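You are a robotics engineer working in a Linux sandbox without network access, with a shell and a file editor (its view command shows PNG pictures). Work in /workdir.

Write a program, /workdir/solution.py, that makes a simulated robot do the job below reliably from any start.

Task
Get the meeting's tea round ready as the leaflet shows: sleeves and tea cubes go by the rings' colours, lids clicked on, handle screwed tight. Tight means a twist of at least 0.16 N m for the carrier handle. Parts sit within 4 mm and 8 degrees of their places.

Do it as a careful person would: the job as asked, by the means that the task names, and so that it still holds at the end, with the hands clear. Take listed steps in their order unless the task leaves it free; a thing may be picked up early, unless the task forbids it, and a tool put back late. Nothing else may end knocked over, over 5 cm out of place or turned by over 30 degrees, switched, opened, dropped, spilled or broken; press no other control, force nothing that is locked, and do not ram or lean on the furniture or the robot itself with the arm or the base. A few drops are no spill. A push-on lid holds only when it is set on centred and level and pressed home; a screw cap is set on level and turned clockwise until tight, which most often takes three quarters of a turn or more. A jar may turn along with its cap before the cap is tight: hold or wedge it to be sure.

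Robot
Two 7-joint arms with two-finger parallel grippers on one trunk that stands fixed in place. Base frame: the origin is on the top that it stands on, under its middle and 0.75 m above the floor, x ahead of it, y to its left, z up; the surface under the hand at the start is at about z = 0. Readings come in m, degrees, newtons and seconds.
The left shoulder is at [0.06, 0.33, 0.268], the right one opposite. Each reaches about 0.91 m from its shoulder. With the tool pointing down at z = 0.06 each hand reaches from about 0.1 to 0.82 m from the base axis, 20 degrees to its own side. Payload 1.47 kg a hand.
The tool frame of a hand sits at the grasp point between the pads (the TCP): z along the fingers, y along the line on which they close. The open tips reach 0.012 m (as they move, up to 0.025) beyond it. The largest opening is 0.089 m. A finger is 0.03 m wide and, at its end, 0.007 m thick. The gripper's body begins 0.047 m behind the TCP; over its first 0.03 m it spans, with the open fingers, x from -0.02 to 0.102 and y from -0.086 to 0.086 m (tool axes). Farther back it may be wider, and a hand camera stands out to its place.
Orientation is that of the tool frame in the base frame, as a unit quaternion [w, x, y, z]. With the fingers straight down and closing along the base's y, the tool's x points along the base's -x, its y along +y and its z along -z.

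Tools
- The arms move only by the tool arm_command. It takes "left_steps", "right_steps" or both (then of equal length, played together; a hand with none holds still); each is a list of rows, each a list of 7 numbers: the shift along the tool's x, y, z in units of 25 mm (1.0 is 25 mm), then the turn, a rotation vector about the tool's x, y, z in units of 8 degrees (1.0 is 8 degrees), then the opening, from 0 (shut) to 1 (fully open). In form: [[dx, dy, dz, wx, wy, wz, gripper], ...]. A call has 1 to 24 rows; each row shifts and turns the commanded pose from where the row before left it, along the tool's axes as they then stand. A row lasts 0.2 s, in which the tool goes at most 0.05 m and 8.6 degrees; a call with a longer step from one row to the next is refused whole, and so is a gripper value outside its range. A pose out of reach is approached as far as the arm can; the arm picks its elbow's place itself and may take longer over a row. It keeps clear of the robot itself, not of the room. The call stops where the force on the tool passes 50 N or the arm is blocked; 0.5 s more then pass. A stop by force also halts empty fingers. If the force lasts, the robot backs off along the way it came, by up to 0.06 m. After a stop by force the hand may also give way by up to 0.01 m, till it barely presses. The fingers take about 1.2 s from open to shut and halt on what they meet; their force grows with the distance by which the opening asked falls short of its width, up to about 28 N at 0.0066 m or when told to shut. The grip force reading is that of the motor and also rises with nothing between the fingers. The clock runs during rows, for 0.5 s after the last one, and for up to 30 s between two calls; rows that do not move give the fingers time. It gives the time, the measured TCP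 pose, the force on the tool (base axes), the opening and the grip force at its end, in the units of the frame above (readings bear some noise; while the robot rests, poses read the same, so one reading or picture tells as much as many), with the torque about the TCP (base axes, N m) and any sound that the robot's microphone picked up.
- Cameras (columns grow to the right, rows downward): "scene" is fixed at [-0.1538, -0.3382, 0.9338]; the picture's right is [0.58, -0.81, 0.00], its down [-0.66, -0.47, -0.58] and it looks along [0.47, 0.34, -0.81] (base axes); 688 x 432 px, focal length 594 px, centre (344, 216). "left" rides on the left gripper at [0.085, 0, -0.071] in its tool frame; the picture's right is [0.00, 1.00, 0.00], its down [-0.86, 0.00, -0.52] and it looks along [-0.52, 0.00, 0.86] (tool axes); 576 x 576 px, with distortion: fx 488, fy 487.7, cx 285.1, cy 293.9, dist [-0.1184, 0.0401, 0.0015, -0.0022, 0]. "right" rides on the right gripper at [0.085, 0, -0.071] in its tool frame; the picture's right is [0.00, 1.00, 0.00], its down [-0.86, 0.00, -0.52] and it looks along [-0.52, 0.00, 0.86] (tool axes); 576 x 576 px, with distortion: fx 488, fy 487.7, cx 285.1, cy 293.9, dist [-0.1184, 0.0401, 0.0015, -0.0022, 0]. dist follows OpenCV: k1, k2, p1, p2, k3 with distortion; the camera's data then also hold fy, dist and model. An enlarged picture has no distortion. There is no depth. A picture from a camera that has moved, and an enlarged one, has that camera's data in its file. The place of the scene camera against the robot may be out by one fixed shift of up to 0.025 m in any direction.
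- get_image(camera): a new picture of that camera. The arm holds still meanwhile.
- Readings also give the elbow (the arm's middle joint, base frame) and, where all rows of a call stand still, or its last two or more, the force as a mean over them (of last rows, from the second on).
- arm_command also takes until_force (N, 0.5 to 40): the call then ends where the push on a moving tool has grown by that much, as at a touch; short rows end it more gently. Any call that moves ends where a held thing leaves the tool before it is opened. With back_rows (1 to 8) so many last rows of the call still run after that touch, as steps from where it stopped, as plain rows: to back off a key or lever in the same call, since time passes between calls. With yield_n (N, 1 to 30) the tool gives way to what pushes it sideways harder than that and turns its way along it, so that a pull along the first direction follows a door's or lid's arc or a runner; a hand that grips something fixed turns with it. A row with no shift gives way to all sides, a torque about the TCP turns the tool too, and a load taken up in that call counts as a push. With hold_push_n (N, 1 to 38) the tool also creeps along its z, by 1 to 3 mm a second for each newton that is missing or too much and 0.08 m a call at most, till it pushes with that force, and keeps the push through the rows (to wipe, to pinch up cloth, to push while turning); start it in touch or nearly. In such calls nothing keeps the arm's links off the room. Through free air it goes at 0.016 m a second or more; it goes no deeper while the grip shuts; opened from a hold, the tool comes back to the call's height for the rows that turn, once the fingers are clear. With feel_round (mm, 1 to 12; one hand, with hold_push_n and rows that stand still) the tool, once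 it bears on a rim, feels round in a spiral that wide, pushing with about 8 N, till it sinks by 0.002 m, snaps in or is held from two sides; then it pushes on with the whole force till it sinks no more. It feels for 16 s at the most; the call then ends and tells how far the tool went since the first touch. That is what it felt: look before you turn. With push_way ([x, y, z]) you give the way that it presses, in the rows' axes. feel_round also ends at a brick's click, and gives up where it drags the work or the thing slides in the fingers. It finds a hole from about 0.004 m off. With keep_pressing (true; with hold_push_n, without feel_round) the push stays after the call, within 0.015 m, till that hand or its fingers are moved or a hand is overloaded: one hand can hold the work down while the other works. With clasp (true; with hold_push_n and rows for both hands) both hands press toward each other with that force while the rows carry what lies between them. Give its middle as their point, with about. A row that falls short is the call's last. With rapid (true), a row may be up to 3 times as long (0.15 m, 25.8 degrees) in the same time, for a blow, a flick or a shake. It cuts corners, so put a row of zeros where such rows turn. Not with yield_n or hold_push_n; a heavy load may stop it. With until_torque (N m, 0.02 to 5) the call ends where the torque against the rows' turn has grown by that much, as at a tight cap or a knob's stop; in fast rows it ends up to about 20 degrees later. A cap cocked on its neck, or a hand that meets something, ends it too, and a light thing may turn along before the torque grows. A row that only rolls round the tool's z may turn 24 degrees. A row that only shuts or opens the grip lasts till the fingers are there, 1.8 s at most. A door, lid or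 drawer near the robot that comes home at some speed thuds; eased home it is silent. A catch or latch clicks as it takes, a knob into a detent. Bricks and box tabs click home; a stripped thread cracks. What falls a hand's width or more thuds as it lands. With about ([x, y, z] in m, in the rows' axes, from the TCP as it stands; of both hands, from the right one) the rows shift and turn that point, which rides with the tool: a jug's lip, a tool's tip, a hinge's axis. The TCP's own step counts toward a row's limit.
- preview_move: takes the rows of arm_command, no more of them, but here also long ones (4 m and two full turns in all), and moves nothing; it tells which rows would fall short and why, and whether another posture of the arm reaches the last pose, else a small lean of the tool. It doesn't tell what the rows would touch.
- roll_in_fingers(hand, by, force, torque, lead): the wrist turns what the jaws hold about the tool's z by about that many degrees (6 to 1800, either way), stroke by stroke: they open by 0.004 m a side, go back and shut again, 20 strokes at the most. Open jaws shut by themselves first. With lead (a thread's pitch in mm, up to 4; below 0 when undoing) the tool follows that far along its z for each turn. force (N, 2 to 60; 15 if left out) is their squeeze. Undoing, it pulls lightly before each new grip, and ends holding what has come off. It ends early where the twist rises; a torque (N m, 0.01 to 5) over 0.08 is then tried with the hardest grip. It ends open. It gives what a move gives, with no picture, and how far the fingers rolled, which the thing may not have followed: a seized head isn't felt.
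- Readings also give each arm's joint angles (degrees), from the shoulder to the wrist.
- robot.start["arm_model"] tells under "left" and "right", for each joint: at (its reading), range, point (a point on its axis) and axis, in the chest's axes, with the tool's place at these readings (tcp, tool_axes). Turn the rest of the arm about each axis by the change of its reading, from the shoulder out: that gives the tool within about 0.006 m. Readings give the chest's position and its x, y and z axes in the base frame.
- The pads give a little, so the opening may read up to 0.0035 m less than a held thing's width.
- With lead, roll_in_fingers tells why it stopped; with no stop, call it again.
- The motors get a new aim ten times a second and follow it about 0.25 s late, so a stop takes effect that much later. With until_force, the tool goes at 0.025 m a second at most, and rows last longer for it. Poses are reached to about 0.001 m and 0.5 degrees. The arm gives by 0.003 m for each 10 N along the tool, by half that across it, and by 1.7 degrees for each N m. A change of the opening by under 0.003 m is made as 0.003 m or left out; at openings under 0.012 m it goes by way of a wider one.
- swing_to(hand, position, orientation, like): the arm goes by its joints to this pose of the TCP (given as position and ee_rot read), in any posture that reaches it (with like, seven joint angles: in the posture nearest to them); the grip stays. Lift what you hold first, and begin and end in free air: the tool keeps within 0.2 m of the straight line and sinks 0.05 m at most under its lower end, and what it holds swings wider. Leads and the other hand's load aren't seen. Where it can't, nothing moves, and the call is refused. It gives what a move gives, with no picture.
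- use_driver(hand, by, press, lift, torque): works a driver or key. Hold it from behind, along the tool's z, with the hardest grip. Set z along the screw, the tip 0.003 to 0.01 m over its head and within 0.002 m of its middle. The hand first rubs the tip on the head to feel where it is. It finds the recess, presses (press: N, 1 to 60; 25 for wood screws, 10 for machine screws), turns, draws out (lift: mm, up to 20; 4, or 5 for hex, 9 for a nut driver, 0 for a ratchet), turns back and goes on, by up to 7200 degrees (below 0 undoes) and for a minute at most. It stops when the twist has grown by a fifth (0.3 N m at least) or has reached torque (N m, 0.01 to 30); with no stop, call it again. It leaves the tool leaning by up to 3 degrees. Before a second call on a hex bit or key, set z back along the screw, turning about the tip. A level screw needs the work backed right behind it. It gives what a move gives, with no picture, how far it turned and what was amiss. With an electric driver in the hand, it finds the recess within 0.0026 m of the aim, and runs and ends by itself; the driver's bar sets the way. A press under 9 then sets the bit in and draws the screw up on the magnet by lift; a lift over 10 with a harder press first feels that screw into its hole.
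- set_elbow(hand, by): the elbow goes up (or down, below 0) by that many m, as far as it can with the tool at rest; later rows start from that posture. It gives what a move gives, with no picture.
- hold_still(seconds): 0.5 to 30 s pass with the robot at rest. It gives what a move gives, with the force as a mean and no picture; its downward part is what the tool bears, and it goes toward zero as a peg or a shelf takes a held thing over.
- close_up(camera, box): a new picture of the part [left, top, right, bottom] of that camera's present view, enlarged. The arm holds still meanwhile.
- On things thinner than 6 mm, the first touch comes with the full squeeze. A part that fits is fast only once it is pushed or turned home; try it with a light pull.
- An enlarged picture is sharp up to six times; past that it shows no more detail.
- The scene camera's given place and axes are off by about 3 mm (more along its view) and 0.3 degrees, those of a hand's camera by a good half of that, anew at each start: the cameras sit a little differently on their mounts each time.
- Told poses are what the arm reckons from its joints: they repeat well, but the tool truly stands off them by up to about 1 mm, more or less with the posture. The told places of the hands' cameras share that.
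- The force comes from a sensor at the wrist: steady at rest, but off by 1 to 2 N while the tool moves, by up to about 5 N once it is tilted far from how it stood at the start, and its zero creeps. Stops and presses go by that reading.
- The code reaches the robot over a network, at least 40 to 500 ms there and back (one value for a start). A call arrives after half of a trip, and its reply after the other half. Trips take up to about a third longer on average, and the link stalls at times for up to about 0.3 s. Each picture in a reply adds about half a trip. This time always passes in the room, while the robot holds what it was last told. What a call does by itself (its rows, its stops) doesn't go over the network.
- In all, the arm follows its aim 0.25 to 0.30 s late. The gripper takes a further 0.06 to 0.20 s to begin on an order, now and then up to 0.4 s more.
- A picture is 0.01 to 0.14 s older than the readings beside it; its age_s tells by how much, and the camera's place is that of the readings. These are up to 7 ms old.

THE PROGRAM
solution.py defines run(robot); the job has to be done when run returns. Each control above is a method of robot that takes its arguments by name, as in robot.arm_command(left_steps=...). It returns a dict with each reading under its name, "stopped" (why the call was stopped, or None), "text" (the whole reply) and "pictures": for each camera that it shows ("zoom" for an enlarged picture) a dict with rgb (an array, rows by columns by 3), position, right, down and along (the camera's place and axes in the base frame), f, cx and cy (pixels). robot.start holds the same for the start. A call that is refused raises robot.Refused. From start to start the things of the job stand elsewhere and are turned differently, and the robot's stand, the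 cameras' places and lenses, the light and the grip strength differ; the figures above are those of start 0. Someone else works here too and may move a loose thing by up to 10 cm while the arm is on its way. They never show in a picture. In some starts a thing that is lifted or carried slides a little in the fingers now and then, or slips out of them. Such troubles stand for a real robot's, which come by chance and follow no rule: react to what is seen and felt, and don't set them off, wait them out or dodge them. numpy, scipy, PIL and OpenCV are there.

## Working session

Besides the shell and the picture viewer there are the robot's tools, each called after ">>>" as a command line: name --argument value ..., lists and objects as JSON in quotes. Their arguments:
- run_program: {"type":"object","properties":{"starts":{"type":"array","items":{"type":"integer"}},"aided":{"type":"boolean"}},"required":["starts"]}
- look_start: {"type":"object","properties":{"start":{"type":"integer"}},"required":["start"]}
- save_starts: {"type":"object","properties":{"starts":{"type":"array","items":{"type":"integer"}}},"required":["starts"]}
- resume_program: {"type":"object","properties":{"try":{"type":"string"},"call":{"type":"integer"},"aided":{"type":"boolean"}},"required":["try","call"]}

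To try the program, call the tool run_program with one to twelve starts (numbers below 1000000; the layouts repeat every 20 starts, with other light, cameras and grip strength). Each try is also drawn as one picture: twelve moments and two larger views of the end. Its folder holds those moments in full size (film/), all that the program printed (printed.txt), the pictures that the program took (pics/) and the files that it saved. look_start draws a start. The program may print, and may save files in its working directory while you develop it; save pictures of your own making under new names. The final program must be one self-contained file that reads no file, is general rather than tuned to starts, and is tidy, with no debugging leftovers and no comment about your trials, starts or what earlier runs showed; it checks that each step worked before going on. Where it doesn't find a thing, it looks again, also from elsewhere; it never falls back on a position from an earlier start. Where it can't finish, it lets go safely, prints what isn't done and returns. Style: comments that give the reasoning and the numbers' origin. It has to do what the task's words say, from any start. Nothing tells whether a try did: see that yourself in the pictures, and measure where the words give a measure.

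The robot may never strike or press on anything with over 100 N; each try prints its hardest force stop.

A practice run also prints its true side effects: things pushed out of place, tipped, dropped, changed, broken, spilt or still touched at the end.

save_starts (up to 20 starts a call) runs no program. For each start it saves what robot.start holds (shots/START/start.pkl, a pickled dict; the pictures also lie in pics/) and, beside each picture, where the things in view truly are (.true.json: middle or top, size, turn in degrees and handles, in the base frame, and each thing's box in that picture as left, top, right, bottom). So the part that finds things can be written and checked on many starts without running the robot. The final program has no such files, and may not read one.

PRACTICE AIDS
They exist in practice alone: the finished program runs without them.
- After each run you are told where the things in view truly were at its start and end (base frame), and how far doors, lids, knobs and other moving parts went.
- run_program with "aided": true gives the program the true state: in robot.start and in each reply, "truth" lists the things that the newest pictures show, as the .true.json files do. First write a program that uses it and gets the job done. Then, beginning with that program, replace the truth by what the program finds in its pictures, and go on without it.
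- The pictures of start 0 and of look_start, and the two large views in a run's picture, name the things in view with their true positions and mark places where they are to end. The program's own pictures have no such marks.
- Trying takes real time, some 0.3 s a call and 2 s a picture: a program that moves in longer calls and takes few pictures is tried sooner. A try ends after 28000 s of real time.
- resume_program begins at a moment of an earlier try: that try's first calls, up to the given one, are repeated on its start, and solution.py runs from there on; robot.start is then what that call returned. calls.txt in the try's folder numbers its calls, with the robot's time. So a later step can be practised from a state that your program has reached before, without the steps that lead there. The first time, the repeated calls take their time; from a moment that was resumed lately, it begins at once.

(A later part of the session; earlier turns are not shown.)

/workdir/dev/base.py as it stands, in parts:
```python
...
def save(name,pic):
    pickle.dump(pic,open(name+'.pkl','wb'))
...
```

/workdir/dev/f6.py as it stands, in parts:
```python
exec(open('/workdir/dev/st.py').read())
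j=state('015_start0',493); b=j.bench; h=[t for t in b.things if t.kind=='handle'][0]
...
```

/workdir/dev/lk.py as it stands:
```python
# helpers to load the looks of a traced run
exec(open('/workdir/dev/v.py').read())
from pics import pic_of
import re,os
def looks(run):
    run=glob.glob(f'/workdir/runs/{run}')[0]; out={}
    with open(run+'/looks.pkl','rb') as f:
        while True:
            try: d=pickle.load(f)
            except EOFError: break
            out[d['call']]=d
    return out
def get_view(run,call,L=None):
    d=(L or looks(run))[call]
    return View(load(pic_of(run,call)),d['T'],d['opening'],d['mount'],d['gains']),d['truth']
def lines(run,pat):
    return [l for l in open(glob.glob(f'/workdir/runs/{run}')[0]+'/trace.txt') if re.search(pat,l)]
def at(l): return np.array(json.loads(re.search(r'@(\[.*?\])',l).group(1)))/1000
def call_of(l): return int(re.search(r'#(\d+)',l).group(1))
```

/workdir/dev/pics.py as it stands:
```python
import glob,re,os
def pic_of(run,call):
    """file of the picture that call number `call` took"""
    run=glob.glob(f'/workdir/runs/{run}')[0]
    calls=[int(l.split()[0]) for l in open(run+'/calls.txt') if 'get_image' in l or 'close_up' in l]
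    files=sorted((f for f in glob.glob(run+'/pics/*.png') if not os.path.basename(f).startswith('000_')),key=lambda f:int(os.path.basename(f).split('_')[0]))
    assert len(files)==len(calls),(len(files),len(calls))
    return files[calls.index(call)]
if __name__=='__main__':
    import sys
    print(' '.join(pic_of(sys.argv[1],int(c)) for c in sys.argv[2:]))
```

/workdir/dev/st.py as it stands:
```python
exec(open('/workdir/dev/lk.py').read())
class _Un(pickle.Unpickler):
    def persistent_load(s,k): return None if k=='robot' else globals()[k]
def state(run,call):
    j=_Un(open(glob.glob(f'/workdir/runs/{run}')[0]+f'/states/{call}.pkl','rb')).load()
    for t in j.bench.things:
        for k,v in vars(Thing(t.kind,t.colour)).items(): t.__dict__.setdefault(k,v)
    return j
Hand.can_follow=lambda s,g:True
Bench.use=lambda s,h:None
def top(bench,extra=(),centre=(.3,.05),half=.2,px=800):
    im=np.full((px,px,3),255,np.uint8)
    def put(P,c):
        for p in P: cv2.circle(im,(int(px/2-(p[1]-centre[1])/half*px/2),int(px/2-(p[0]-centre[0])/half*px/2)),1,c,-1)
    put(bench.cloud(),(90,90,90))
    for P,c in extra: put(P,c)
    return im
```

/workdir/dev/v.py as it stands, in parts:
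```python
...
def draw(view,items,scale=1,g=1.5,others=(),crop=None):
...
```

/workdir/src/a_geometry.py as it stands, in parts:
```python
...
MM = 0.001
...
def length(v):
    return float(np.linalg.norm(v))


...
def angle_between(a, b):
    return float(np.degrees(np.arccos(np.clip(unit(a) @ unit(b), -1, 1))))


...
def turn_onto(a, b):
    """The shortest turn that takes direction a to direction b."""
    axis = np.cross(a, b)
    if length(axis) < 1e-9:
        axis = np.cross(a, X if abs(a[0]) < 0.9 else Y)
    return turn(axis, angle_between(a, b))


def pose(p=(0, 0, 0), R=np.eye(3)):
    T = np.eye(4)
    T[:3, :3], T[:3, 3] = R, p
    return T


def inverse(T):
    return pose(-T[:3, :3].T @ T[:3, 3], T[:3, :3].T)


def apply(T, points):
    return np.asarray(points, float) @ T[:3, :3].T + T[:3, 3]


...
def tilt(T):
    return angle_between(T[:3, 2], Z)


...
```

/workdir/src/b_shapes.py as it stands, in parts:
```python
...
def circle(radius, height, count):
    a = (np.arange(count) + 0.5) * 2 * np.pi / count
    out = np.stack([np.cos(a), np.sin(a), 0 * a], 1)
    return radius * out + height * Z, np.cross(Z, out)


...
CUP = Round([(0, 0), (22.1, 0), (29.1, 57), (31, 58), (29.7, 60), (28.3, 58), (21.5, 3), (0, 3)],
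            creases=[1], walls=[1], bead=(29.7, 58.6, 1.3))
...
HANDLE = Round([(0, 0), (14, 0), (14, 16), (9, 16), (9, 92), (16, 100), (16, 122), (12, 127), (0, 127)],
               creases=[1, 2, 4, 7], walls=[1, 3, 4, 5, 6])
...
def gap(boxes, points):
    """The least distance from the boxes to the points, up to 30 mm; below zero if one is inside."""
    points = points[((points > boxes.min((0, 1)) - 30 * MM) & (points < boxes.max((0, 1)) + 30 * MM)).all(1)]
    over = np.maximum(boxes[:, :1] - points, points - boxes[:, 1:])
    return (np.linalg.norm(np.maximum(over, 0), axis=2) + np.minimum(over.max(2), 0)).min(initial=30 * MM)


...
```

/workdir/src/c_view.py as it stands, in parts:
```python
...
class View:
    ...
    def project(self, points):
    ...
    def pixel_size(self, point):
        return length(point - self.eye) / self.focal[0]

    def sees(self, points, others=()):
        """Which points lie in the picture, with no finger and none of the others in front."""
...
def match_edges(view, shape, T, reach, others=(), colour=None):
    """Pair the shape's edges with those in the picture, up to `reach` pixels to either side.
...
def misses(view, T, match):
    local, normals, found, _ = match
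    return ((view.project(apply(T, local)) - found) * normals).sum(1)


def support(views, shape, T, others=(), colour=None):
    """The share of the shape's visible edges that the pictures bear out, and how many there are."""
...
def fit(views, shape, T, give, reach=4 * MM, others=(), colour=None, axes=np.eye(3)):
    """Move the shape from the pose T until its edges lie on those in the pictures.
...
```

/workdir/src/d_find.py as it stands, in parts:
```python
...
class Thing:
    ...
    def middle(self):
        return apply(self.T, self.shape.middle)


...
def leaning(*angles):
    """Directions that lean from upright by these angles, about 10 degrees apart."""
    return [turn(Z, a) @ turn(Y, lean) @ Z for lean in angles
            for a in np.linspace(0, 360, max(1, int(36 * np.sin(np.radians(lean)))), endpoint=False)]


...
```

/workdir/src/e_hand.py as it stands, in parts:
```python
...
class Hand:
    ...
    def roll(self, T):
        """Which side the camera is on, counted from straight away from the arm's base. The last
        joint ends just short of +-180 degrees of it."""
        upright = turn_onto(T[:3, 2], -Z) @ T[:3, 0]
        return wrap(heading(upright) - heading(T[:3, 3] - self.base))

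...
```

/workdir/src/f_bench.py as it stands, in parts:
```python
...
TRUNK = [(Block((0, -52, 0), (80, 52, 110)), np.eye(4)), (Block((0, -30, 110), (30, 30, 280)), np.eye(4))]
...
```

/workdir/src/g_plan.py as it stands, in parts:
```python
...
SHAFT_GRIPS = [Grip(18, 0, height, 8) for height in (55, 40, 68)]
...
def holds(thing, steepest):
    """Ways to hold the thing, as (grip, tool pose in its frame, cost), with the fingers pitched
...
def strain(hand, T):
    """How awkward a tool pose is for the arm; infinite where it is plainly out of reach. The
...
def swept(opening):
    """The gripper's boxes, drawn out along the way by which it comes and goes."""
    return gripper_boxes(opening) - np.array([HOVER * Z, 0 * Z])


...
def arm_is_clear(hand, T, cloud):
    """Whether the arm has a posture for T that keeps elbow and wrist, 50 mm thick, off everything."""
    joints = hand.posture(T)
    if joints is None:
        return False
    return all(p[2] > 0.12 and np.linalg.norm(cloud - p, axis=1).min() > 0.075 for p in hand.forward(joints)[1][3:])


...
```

```bash
cd /workdir; python3 dev/sum.py 020
```

```text
== 020_start22 
 222   load#135 blue sleeve 0.98 @[335,0,61] t0 err[0.6,-2.3,0.7] tt0 w 5.3 moved [1.2, 1.1, -0.2]
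 257   load#157 cup 0.52 @[335,94,99] t3 err[2.0,-2.4,1.8] tt3 w 7.1 moved [1.2, 4.5, -1.7]
 359   load#228 cup 0.48 @[432,0,98] t3 err[0.7,0.0,0.5] tt3 w 7.1 moved [0.4, 3.8, -1.3]
 698   inspect#466 card 1.00 @[222,98,28] t0 err[0.1,-2.3,-2.9] tt0 yaw0 
 703   inspect#469 card 0.80 @[222,97,29] t0 err[0.4,-2.7,-2.0] tt0 yaw0 
 719   enter False 5.6 at [282.2, 49.2] F [0.1, -2.3, 0.1] 
 734   => card OK 0.78
 774 plan handle left lean29/60 roll-118/-21 open32 goal[410, -280] cpu1.3 refused3 (the arm would meet the other arm; short )
 961 END real3330 cpu83 mem230
   placed 18 worst 0.78
== 020_start23 
 116   inspect#62 yellow sleeve 0.12 @[316,-156,20] t0 err[40.7,58.3,-2.0] tt0 LOST
 116 search#62 cpu0 found [] missing ['yellow sleeve']
 119   take FAILED yellow sleeve
 127 search#69 cpu0 found ['yellow sleeve@[275,-213,24] t0 err[0.3,1.0,2.0] tt0'] missing []
 289   enter False 10.4 at [334.6, 47.3] F [0.3, 1.5, 0.5] stop
 345 plan cup right lean7/7 roll65/20 open21 goal[334, -48] cpu0.8 refused1 (joint 1 at its end (1 is at the shoulder)
 365   load#231 cup 0.57 @[337,-46,98] t3 err[1.0,0.7,-0.6] tt2 w 6.8 moved [1.2, 2.8, -0.3]
 396   load#254 cup 0.51 @[434,-48,98] t4 err[1.3,0.8,-0.5] tt4 w 7.3 moved [2.1, 4.6, -0.9]
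 483 plan yellow cube right lean0/0 roll28/36 open38 goal[334, 48] cpu0.2 refused2 (the arm would meet the robot's body; sho)
1034 END real3498 cpu86 mem240
   placed 18 worst 0.46
== 020_start26 
 261 plan cup left lean7/7 roll77/28 open21 goal[284, 48] cpu0.9 refused1 (the arm would meet the robot's body; sho)
 361   inspect#195 cup 0.58 @[202,-332,38] t0 err[0.3,0.0,0.4] tt0 
 370   load#201 cup 0.57 @[285,-48,99] t3 err[0.3,0.7,2.2] tt3 w 6.8 moved [0.0, 3.8, -1.7]
 383   enter False 3.1 at [283.7, -47.7] F [0.5, 1.0, -0.3] stop
 386   load#210 cup 0.56 @[284,-49,97] t1 err[1.1,0.8,2.5] tt1 w 6.8 moved [0.3, 1.5, -0.2]
 393   enter False 2.5 at [284.1, -47.5] F [-0.2, 0.4, 0.1] stop
 396   load#216 cup 0.59 @[284,-49,98] t0 err[0.7,1.1,1.9] tt1 w 6.8 moved [0.0, 0.4, 0.2]
 434   load#239 cup 0.58 @[382,-50,99] t4 err[0.0,0.8,0.1] tt4 w 6.5 moved [0.8, 4.5, -1.8]
 460 plan green cube right lean12/12 roll-64/-49 open32 goal[380, 48] cpu0.4 refused6 (the arm would meet the other arm; short )
 532   take FAILED blue cube
 532 plan red cube right lean12/12 roll84/49 open38 goal[380, -48] cpu0.2 refused1 (the arm would meet the robot's body; sho)
 582 plan yellow cube left lean12/12 roll-9/-38 open38 goal[284, 47] cpu0.2 refused1 (the arm would meet the other arm; short )
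 635   take FAILED blue cube
1054   => handle OK 0.74
1060 END real3179 cpu76 mem232
   placed 18 worst 0.74
== 020_start29 Not finished: the handle could not be put into its place.
 337   load#199 cup 0.58 @[428,3,98] t2 err[-0.5,0.7,0.3] tt2 w 7.3 moved [1.2, -2.1, -0.0]
 374   load#222 cup 0.53 @[332,4,99] t3 err[-0.7,0.7,1.6] tt3 w 7.3 moved [0.3, -3.0, -0.6]
 395 plan green cube left lean15/20 roll-59/-58 open38 goal[429, 98] cpu0.2 refused1 (the arm would meet the robot's body; sho)
 766   enter False 9.5 at [281.2, 50.5] F [-1.0, -4.0, 5.9] 
 779   enter False 9.2 at [281.1, 50.2] F [-0.8, -4.1, 6.0] 
 792 plan handle right lean37/52 roll73/43 open32 goal[412, -210] cpu2.0 refused1 (the arm would meet the robot's body; sho)
 966   => handle FAILED 0.88
1024   => handle FAILED 0.36
1081   => handle FAILED 0.48
1140   => handle FAILED 0.76
1197   => handle FAILED 0.69
1202 END real4656 cpu75 mem228
   placed 17 worst 0.52
== 020_start30 
 239   inspect#150 cup 0.57 @[178,436,35] t16 err[0.6,1.5,0.1] tt16 
 275   load#177 cup 0.61 @[433,194,98] t5 err[2.3,0.8,-0.2] tt4 w 7.0 moved [1.8, 2.9, -0.8]
 304   load#200 cup 0.57 @[336,99,99] t4 err[1.4,-0.5,0.1] tt3 w 6.3 moved [2.0, 2.5, -0.8]
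 333   load#223 cup 0.56 @[432,99,98] t4 err[1.6,0.0,0.5] tt4 w 7.0 moved [1.2, 2.8, -1.0]
 686   enter False 8.4 at [282.2, 150.0] F [-1.1, -2.2, 4.1] 
 713    #513  | the held thing left the tool [224.9, 94.6, 231.7] w 0.0 F [0.1, -0.2, 0.4] M 0.02
 725 search#520 cpu2 found ['handle@[227,94,71] t0'] missing []
 862 END real3341 cpu82 mem236
   placed 18 worst 0.34
== 020_start35 
 279   inspect#150 cup 0.57 @[271,360,38] t0 err[-0.4,0.3,-0.0] tt0 
 798   inspect#460 card 1.00 @[172,147,27] t0 err[0.0,-3.5,-4.1] tt0 yaw0 
 825   enter False 8.3 at [232.2, 99.3] F [-1.3, -2.8, 5.1] 
 834   enter False 8.5 at [232.4, 99.5] F [-1.1, -2.4, 5.1] 
 850    #492  hold_push_n=8 feel_round=3 | it sank and bears again, or is held from two sides the right tool went since the first touch=[-0.0009, -0.0009, -0.0092] [231.8
 854 plan handle NONE cpu0.7 refused2 (the arm would meet the other arm; short )
 861   inspect#503 handle 0.50 @[164,47,9] t96 LOST
 861 search#503 cpu1 found ['handle@[170,53,20] t90'] missing []
 861   take FAILED handle
 895   inspect#525 handle 0.52 @[227,-161,35] t101 
 906 plan handle right lean49/52 roll-105/-22 open32 goal[293, -229] cpu2.3 refused2 (joint 2, 4 at its end (1 is at the shoul)
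 914   inspect#535 handle 0.50 @[227,-162,32] t99 LOST
 914 search#535 cpu0 found ['handle@[227,-162,23] t89'] missing []
 914   take FAILED handle
1102 END real3451 cpu76 mem245
   placed 18 worst 0.53
== 020_start36 Not finished: the handle could not be put into its place.
 231   inspect#152 cup 0.56 @[181,-202,36] t22 err[-0.5,-0.5,-0.3] tt22 
 238   load#158 cup 0.55 @[333,-98,100] t0 err[-0.0,0.9,2.0] tt1 w 8.1 moved [-0.2, -0.5, -1.9]
 306   enter False 14.8 at [333.4, -1.0] F [0.1, 0.1, -0.2] stop
 314   enter False 2.7 at [333.9, -2.4] F [0.2, -0.1, 0.0] stop
 316   load#219 cup 0.55 @[332,-3,96] t1 err[-1.0,0.5,-0.3] tt1 w 6.5 moved [-0.9, -0.0, 2.3]
 352   load#244 cup 0.56 @[428,-4,99] t4 err[-0.5,-0.5,-0.2] tt4 w 6.8 moved [0.2, 3.8, -0.8]
 694   inspect#499 card 0.94 @[222,3,28] t0 err[-0.4,2.9,-2.5] tt0 yaw-0 
 700   load#505 card 1.0 @[280,-52,83] t0 err[-0.5,0.9,-1.4] tt0 yaw0 w 3.9 moved [2.3, 0.4, -1.5]
 707   enter False 9.0 at [280.2, -50.5] F [-1.7, 3.4, 6.1] 
 721   take FAILED handle
 721   take FAILED handle
 721   take FAILED handle
 721   take FAILED handle
 721   take FAILED handle
 728 END real1291 cpu64 mem228
   placed 17 worst 0.4
== 020_start39 Traceback (most recent call last):
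  File "<frozen runpy>", line 203, in _run_module_as_main
  File "<frozen runpy>", line 88, in _run_code
    
 254   load#159 cup 0.55 @[332,97,100] t4 err[0.0,-0.4,0.5] tt3 w 6.4 moved [0.1, 4.5, -1.5]
 285   load#182 cup 0.58 @[429,96,98] t3 err[0.0,-0.1,-0.3] tt3 w 7.1 moved [0.4, 4.2, -1.1]
 315   load#203 cup 0.56 @[336,3,99] t3 err[-0.3,0.2,0.3] tt3 w 6.9 moved [0.6, -3.7, -0.8]
 354   load#228 cup 0.53 @[428,4,99] t4 err[-0.4,0.3,-0.4] tt4 w 6.9 moved [0.8, -3.7, -0.5]
 378   inspect#245 green cube 0.00 @[253,-156,20] t0 err[-48.0,-41.0,-0.5] tt0 yaw1 LOST
 378 search#245 cpu1 found ['green cube@[301,-115,20] t0 err[-0.5,0.2,-0.1] tt0 yaw1'] missing []
 382   take FAILED green cube
 462 plan yellow cube left lean30/30 roll22/40 open38 goal[333, 98] cpu0.3 refused3 (the arm would meet the other arm; short )
 759   enter False 9.3 at [282.0, 49.9] F [-2.0, -3.1, 5.6] 
 804 plan handle right lean44/45 roll-91/-22 open32 goal[339, -211] cpu1.9 refused1 (the arm would meet the robot's body; sho)
 871 REFUSED roll_in_fingers the controller broke the call off; the robot may have moved
 871 Traceback (most recent call last):
 871 END real3140 cpu81 mem234
   placed 17 worst 0.35
```

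```bash
cd /workdir
sed -n '/take card/,$p' runs/020_start29/trace.txt | cut -c1-200 | head -62; echo; sed -n '/^ 5[12][0-9] take blue cube/,+8p' runs/020_start26/trace.txt | cut -c1-170;  sed -n '/^ 6[12][0-9] take blue cube/,+16p' runs/020_start26/trace.txt | cut -c1-170; tail -9 runs/020_start26/trace.txt | cut -c1-200
```

```text
 740 take card call 466 real1263
 740 plan card right lean0/0 roll21/30 open18 goal[281, 50] cpu0.0 
 744   inspect#470 card 1.00 @[221,99,29] t0 err[-1.4,-1.3,-2.3] tt0 yaw0 
 749   inspect#473 card 0.91 @[221,99,30] t0 err[-1.1,-1.2,-0.7] tt0 yaw0 
 756   load#479 card 1.0 @[281,51,81] t0 err[-1.2,-0.7,-0.1] tt0 yaw0 w 4.0 moved [0.9, -0.3, -0.1]
 756   aim [280.9, 49.9] carrier [380.9, 50.3] 0.2 0.99
 766    #485  hold_push_n=5 |  [281.5, 49.4, 96.3] w 4.0 F [-1.0, -4.0, 5.9] M 0.04
 766   enter False 9.5 at [281.2, 50.5] F [-1.0, -4.0, 5.9] 
 769   load#488 card 1.0 @[280,50,79] t1 err[-1.6,0.0,0.2] tt0 yaw0 w 4.0 moved [-0.2, 0.1, -0.2]
 769   aim [281.0, 49.8] carrier [381.0, 50.2] 0.2 0.92
 779    #494  hold_push_n=5 |  [281.4, 49.2, 95.8] w 4.0 F [-0.8, -4.1, 6.0] M 0.02
 779   enter False 9.2 at [281.1, 50.2] F [-0.8, -4.1, 6.0] 
 782   load#497 card 1.0 @[281,50,79] t0 err[-0.9,-0.1,-0.0] tt1 yaw0 w 4.0 moved [0.1, -0.0, 0.2]
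 782   aim [281.0, 49.9] carrier [381.0, 50.2] 0.2 1.0
 788   enter True -0.3 at [281.4, 49.8] F [0.2, -0.7, 0.1] stop
 792   inspect#504 card 1.00 @[281,51,61] t0 err[-1.1,1.4,1.7] tt0 yaw0 
 792   => card OK 0.52
 792 take handle call 504 real1375
 792 plan handle NONE cpu0.0 
 792 plan handle right lean37/52 roll73/43 open32 goal[412, -210] cpu2.0 refused1 (the arm would meet the robot's body; sho)
 800   inspect#510 handle 0.92 @[229,-21,23] t88 
 805   inspect#513 handle 0.93 @[229,-21,23] t88 
 815   load#519 handle 0.31 @[412,-210,89] t0 w 17.5 moved [1.5, 0.4, -0.8]
 826   inspect#527 handle 0.91 @[411,-210,71] t0 
 826 take handle call 527 real1430
 826 plan handle right lean0/0 roll7/7 open46 goal[381, 50] cpu0.1 
 831   inspect#532 handle 0.81 @[411,-209,71] t0 
 837   inspect#535 handle 0.85 @[410,-209,71] t0 
 847   load#541 handle 0.96 @[382,52,126] t0 w 31.7 moved [0.2, 0.4, 0.0]
 847   aim [380.9, 50.0] carrier [380.9, 50.0] 0.1 0.83
 856   enter True 3.1 at [381.2, 50.0] F [0.5, -0.4, 0.2] stop
 866    #550  hold_push_n=10 keep_pressing=True |  [380.3, 145.8, 58.6] w 0.0 F [-4.6, 1.7, 10.7] M -0.02
 934    #551 roll_in_fingers by=1440 force=25 torque=0.24 lead=1.25 |  fingers rolled=1060.0 strokes=7 [381.3, 50.3, 165.1] w 47.5 F [-0.1, -0.7, -0.1] M -0.01
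 957    #552 roll_in_fingers by=1440 force=25 torque=0.24 lead=1.25 | the twist at the wrist rose to the torque asked for fingers rolled=1.0 strokes=2 [381.7, 50.6, 165.6] w 47.5 F [0.3, -0.6, 0.0] M 
 966   inspect#559 handle 0.85 @[382,51,103] t0 
 966   => handle FAILED 0.88
 966 take handle call 559 real3156
 966 plan handle right lean0/0 roll2/-3 open46 goal[381, 50] cpu0.0 
 970   inspect#563 handle 0.85 @[382,51,102] t0 
 975   inspect#566 handle 0.91 @[381,50,99] t0 
 982   load#572 handle 0.96 @[382,51,126] t1 w 31.7 moved [1.2, 0.6, -0.0]
 982   aim [380.9, 50.3] carrier [380.9, 50.3] 0.0 0.28
 992   enter True -0.3 at [381.0, 50.3] F [0.3, -0.7, -6.0] stop
1002    #581  hold_push_n=10 keep_pressing=True |  [380.9, 147.3, 58.8] w 0.0 F [-4.5, 1.7, 10.8] M -0.03
1014    #582 roll_in_fingers by=1440 force=25 torque=0.24 lead=1.25 | the twist at the wrist rose to the torque asked for fingers rolled=1.0 strokes=2 [382.0, 51.1, 166.0] w 47.5 F [0.3, -0.6, -0.1] M
1024   inspect#589 handle 0.88 @[382,51,101] t0 
1024   => handle FAILED 0.36
1024 take handle call 589 real3536
1024 plan handle right lean0/0 roll26/26 open46 goal[381, 50] cpu0.1 
1027   inspect#593 handle 0.88 @[381,51,101] t0 
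1033   inspect#596 handle 0.92 @[382,50,99] t0 
1040   load#602 handle 0.47 @[380,51,126] t0 w 31.7 moved [0.5, 0.0, 0.2]
1040   aim [381.1, 50.3] carrier [381.1, 50.3] 0.6 0.32
1051   enter True 0.1 at [381.7, 50.8] F [0.2, -0.7, -7.2] stop
1060    #611  hold_push_n=10 keep_pressing=True |  [381.3, 147.1, 58.3] w 0.0 F [-3.1, -0.1, 10.3] M -0.05
1072    #612 roll_in_fingers by=1440 force=25 torque=0.24 lead=1.25 | the twist at the wrist rose to the torque asked for fingers rolled=1.0 strokes=2 [382.2, 51.8, 166.8] w 47.5 F [0.3, -0.8, -0.1] M
1081   inspect#619 handle 0.88 @[381,50,101] t0 
1081   => handle FAILED 0.48
1081 take handle call 619 real3878
1081 plan handle right lean0/0 roll-48/-18 open46 goal[381, 50] cpu0.1 
1086   inspect#623 handle 0.83 @[382,49,102] t0 
1092   inspect#626 handle 0.88 @[381,49,99] t0 

 517 take blue cube call 292 real867
 517 plan blue cube right lean0/0 roll-11/39 open38 goal[284, -48] cpu0.1 
 524   inspect#298 blue cube 1.00 @[166,-146,20] t0 err[0.4,-0.3,0.3] tt0 yaw-0 
 532   take FAILED blue cube
 532 take red cube call 301 real883
 532 plan red cube right lean12/12 roll84/49 open38 goal[380, -48] cpu0.2 refused1 (the arm would meet the robot's body; sho)
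 542   inspect#308 red cube 1.00 @[143,184,20] t0 err[-0.3,-0.4,0.3] tt0 yaw0 
 549   inspect#311 red cube 1.00 @[143,184,20] t0 err[-0.3,-0.2,-0.0] tt0 yaw0 
 559   load#317 red cube 1.0 @[379,-49,95] t0 err[0.2,0.1,-0.9] tt1 yaw0 w 23.9 moved [-1.0, 0.0, 0.9]
 622 take blue cube call 353 real1015
 622 plan blue cube left lean0/0 roll-54/-30 open38 goal[284, -49] cpu0.1 
 630   inspect#359 blue cube 1.00 @[165,-147,21] t0 err[-0.9,-0.5,0.9] tt0 yaw-0 
 635   take FAILED blue cube
 635 take blue cube call 362 real1030
 642 plan blue cube right lean0/0 roll-12/39 open38 goal[284, -49] cpu0.2 
 648   inspect#368 blue cube 1.00 @[166,-146,20] t0 err[-0.2,-0.4,-0.3] tt0 yaw-0 
 656   inspect#371 blue cube 1.00 @[166,-146,20] t0 err[0.0,-0.3,-0.2] tt0 yaw0 
 666   load#377 blue cube 1.0 @[284,-48,96] t0 err[0.4,0.6,-0.1] tt0 yaw-0 w 23.9 moved [0.3, 0.1, -0.2]
 666   aim [283.6, -48.3] carrier [331.7, 0.1] 0.0 0.97
 677   inspect#384 blue cube 1.00 @[283,-49,31] t0 err[-0.1,-0.1,0.5] tt0 yaw-0 
 677   => blue cube OK 0.36
 677 take lid call 384 real1085
 677 plan lid right lean0/0 roll-45/70 open66 goal[284, -48] cpu0.1 
 686   inspect#389 lid 0.90 @[293,-384,16] t0 
 686 plan lid right lean0/0 roll-35/0 open66 goal[284, -48] cpu0.1 
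 694   inspect#394 lid 0.92 @[293,-384,16] t0 
 938   inspect#535 handle 0.93 @[175,-55,71] t0 
 946   load#541 handle 0.54 @[331,0,127] t0 w 31.5 moved [-0.2, -0.3, -0.2]
 946   aim [331.7, 0.2] carrier [331.7, 0.2] 0.1 0.76
 957   enter True 3.7 at [331.1, 0.1] F [0.2, 0.2, 0.3] stop
 967    #550  hold_push_n=10 keep_pressing=True |  [331.9, 96.3, 57.8] w 0.0 F [-3.9, 0.8, 9.9] M -0.03
1044    #551 roll_in_fingers by=1440 force=25 torque=0.24 lead=1.25 | the twist at the wrist rose to the torque asked for fingers rolled=1061.0 strokes=8 [332.4, 0.4, 166.0] w 47.5 F [0.4, 0.3, -0.1] 
1054   inspect#558 handle 0.87 @[333,-1,102] t0 
1054   => handle OK 0.74
1060 END real3179 cpu76 mem232
```

```bash
cd /workdir && cat >> dev/lk.py <<'EOF'
def draw_match(v,shape,T,others=(),colour=None,scale=2,half=.05,g=1.3):
    im=cv2.resize(gam(v.raw,g),None,fx=scale,fy=scale,interpolation=cv2.INTER_CUBIC)
    slack=max(1.2,.5*MM/v.pixel_size(T[:3,3])); m=match_edges(v,shape,T,2*slack,others,colour)
    ok=m[3]*(np.abs(misses(v,T,m))<slack)
    for u,o,c in zip((v.project(apply(T,m[0]))+.5)*scale-.5,ok,m[3]):
        cv2.circle(im,(int(u[0]*16),int(u[1]*16)),20,(0,255,0) if o>.5 else (255,0,0) if c<.5 else (0,0,255),-1,cv2.LINE_AA,4)
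    c=apply(T,shape.middle); r=half/v.pixel_size(c)*scale
    return cv2.resize(cv2.getRectSubPix(im,(int(2*r),int(2*r)),tuple(map(float,v.project(c)*scale))),(600,600),interpolation=cv2.INTER_AREA)
def grid(ims,cols):
    ims=list(ims)
    while len(ims)%cols: ims.append(ims[0]*0)
    Image.fromarray(np.vstack([np.hstack(ims[i:i+cols]) for i in range(0,len(ims),cols)])).save('/workdir/dev/v.png')
EOF
cat > dev/f7.py <<'EOF'
exec(open('/workdir/dev/lk.py').read())
ims=[]
for run,call in [('020_start22',157),('020_start22',228),('020_start26',195),('020_start26',201),('020_start30',150),('020_start39',228)]:
    v,tr=get_view(run,call); l=lines(run,f'(load|inspect)#{call} ')[0]; m=at(l)
    u=min((u for u in tr if 'tea cup' in u['name']),key=lambda u:length(np.array(u['centre'])-m)); c=np.array(u['centre'])
    res=[]
    for up in leaning(0,4,16):
        R=turn_onto(Z,up); T=fit([v],CUP,pose(c-R@CUP.middle,R),(1,1,1,3,3,1),2*MM); res.append((support([v],CUP,T)[0],T))
    s,T=max(res,key=lambda r:r[0]); print(run,call,round(s,2),(apply(T,CUP.middle)-c)*1000,tilt(T),u['tilt'])
    ims.append(draw_match(v,CUP,T,half=.06))
grid(ims,3)
EOF
python3 dev/f7.py
```

```text
020_start22 157 0.81 [ 1.4773 -1.8479  0.2861] 3.3984607674346083 3
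020_start22 228 0.87 [ 0.6305 -0.0057  0.4097] 3.2777683650483924 3
020_start26 195 0.8 [ 0.1581 -0.0509 -0.1407] 0.1868759112252436 0
020_start26 201 0.76 [-0.307   0.1495  0.1174] 3.534562783611094 3
020_start30 150 0.78 [ 0.5215  1.3996 -0.268 ] 16.222048948826302 16
020_start39 228 0.78 [-0.4409  0.3774 -0.2763] 3.733936877952081 4
```

View /workdir/dev/v.png

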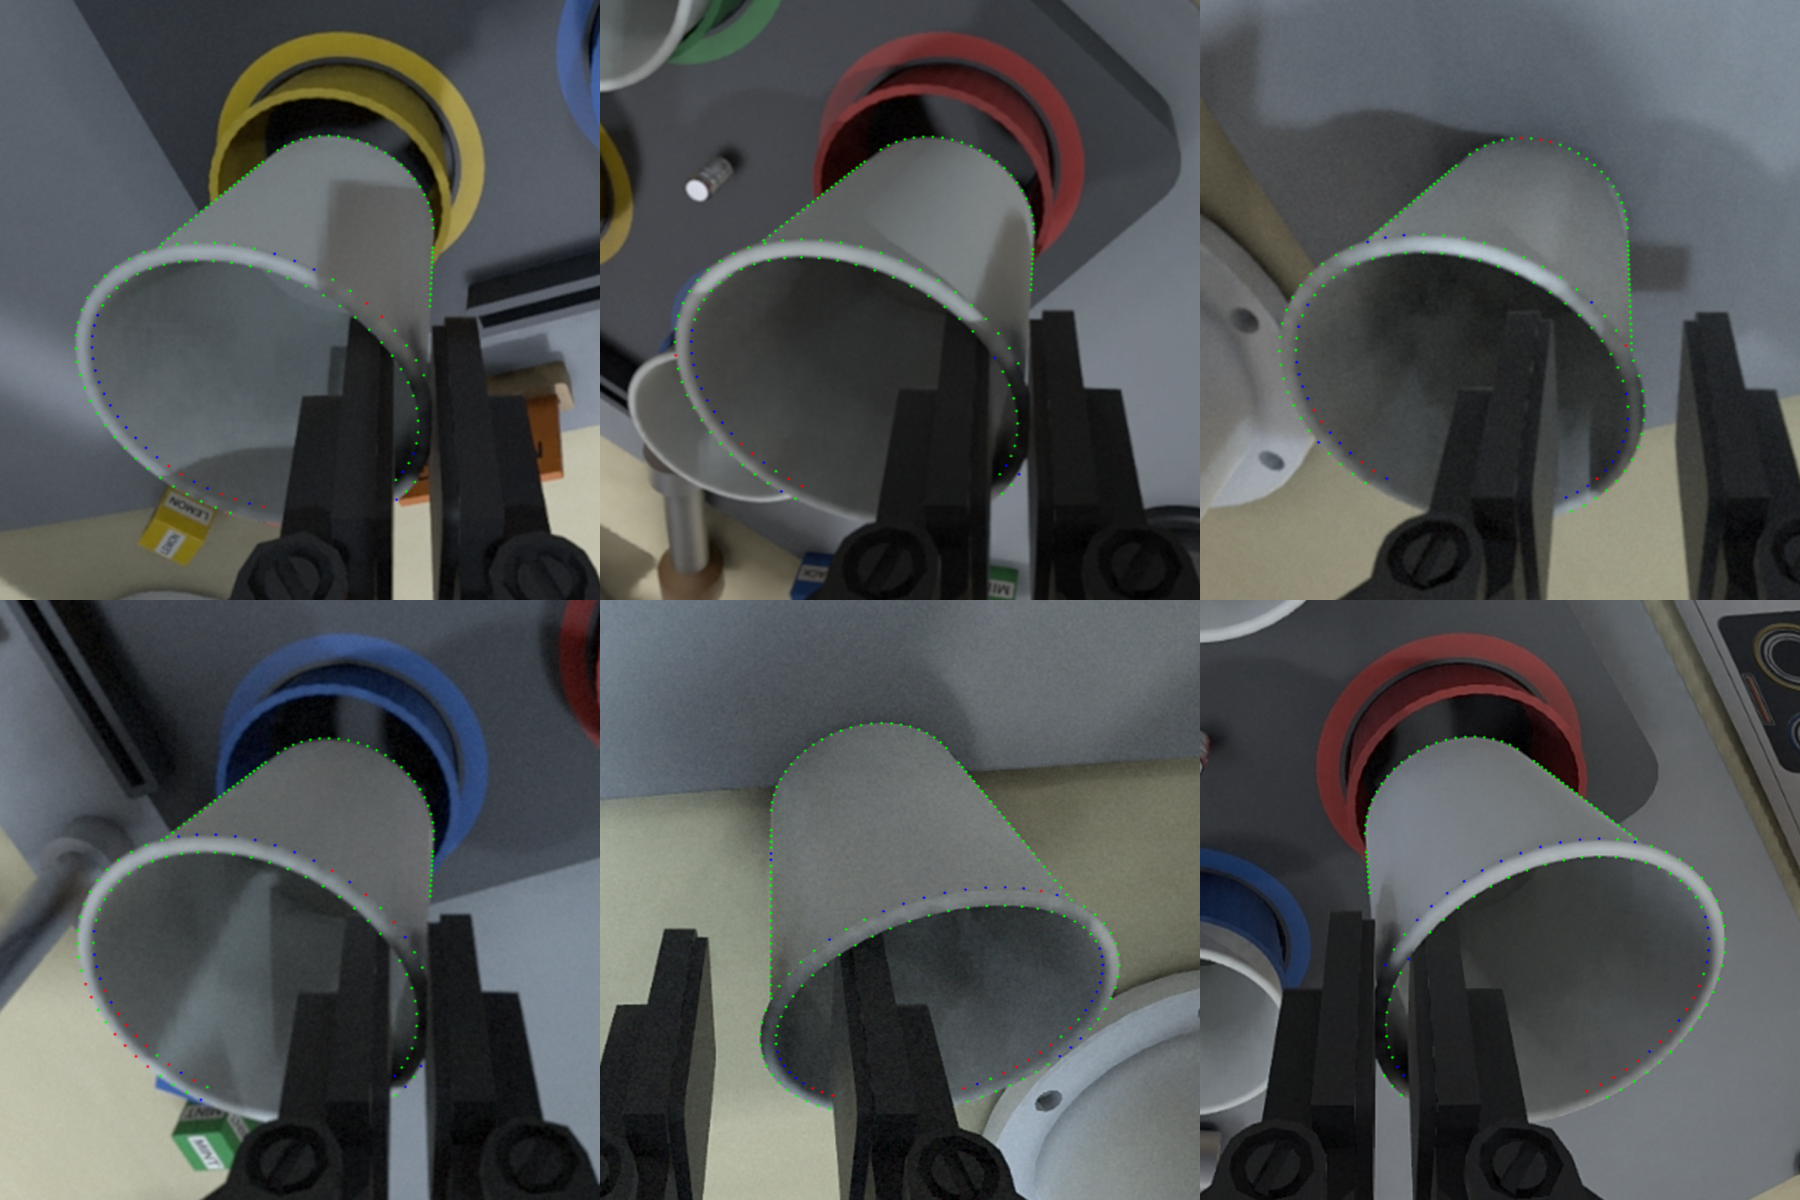

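```bash
cd /workdir && cat > dev/f8.py <<'EOF'
exec(open('/workdir/dev/st.py').read())
n=max(int(f[:-4]) for f in os.listdir('/workdir/runs/020_start36/states'))
j=state('020_start36',n); b=j.bench; h=[t for t in b.things if t.kind=='handle'][0]
print(n,h.T)
L=looks('020_start36'); ims=[]
for c,d in L.items():
    if c<60:
        v,_=get_view('020_start36',c,L)
        if v.sees(h.middle[None])[0]: ims.append(cv2.resize(draw(v,[(HANDLE,h.T),TRUNK[0],TRUNK[1]],2,1.4,crop=(h.middle,.16)),(800,800)))
grid(ims[:2],2)
cloud=b.cloud(h)
for grip,hold,cost in holds(h,105):
    T=h.T@hold
    if angle_between(T[:3,2],-Z)>50 or abs((cost-.5*SHAFT_GRIPS.index(grip))*30-round(angle_between(hold[:3,2],-Z)))>1: continue
    r=[f"{strain(k,T):.1f}/{k.roll(T):.0f}" for k in b.hands]
    print(f"h{grip.height*1000:.0f} lean{angle_between(T[:3,2],-Z):.0f}",np.round(T[:3,2],1),'cam',np.round(T[:3,0],1),r,f"room{gap(swept(grip.width+8*MM),apply(inverse(T),cloud))*1000:.1f}",[arm_is_clear(k,T,cloud) for k in b.hands])
EOF
python3 dev/f8.py | grep -v h40
```

```text
521 [[-0.0039  0.9935 -0.1136  0.0766]
 [-0.0335 -0.1136 -0.993  -0.0377]
 [-0.9994 -0.0001  0.0337  0.01  ]
 [ 0.      0.      0.      1.    ]]
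h55 lean43 [ 0.1  0.7 -0.7] cam [0.1 0.7 0.7] ['inf/172', 'inf/-4'] room21.6 [True, False]
h55 lean36 [ 0.1  0.6 -0.8] cam [0.1 0.8 0.6] ['inf/172', 'inf/-4'] room12.5 [True, False]
h55 lean28 [ 0.1  0.5 -0.9] cam [0.1 0.9 0.5] ['inf/172', 'inf/-4'] room0.6 [True, True]
h55 lean13 [ 0.   0.2 -1. ] cam [0.1 1.  0.2] ['inf/172', '2.5/-4'] room-17.4 [False, False]
h55 lean2 [-0. -0. -1.] cam [ 0.1  1.  -0. ] ['inf/172', '0.2/-4'] room-19.9 [False, False]
h55 lean17 [-0.  -0.3 -1. ] cam [ 0.1  1.  -0.3] ['inf/172', '1.4/-4'] room-25.3 [False, False]
h55 lean43 [ 0.1  0.7 -0.7] cam [-0.1 -0.7 -0.7] ['inf/-8', 'inf/176'] room21.6 [True, False]
h55 lean36 [ 0.1  0.6 -0.8] cam [-0.1 -0.8 -0.6] ['inf/-8', 'inf/176'] room21.1 [True, False]
h55 lean28 [ 0.1  0.5 -0.9] cam [-0.1 -0.9 -0.5] ['inf/-8', 'inf/176'] room21.2 [True, True]
h55 lean13 [ 0.   0.2 -1. ] cam [-0.1 -1.  -0.2] ['inf/-8', 'inf/176'] room3.9 [False, False]
h55 lean2 [-0. -0. -1.] cam [-0.1 -1.   0. ] ['0.2/-8', 'inf/176'] room-14.4 [False, False]
h55 lean17 [-0.  -0.3 -1. ] cam [-0.1 -1.   0.3] ['1.4/-8', 'inf/176'] room-25.3 [False, False]
h68 lean43 [ 0.1  0.7 -0.7] cam [0.1 0.7 0.7] ['inf/173', 'inf/-5'] room30.0 [True, False]
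h68 lean36 [ 0.1  0.6 -0.8] cam [0.1 0.8 0.6] ['inf/173', 'inf/-4'] room20.4 [True, False]
h68 lean28 [ 0.1  0.5 -0.9] cam [0.1 0.9 0.5] ['inf/172', 'inf/-4'] room7.1 [True, True]
h68 lean13 [ 0.   0.2 -1. ] cam [0.1 1.  0.2] ['inf/172', 'inf/-4'] room-14.1 [False, True]
h68 lean2 [-0. -0. -1.] cam [ 0.1  1.  -0. ] ['inf/172', '0.2/-4'] room-18.4 [False, True]
h68 lean17 [-0.  -0.3 -1. ] cam [ 0.1  1.  -0.3] ['inf/172', '1.4/-4'] room-24.7 [False, False]
h68 lean43 [ 0.1  0.7 -0.7] cam [-0.1 -0.7 -0.7] ['inf/-7', 'inf/175'] room30.0 [True, False]
h68 lean36 [ 0.1  0.6 -0.8] cam [-0.1 -0.8 -0.6] ['inf/-7', 'inf/176'] room30.0 [True, False]
h68 lean28 [ 0.1  0.5 -0.9] cam [-0.1 -0.9 -0.5] ['inf/-8', 'inf/176'] room30.0 [True, True]
h68 lean13 [ 0.   0.2 -1. ] cam [-0.1 -1.  -0.2] ['inf/-8', 'inf/176'] room16.4 [False, True]
h68 lean2 [-0. -0. -1.] cam [-0.1 -1.   0. ] ['0.2/-8', 'inf/176'] room-6.9 [False, True]
h68 lean17 [-0.  -0.3 -1. ] cam [-0.1 -1.   0.3] ['1.4/-8', 'inf/176'] room-24.7 [False, False]
```

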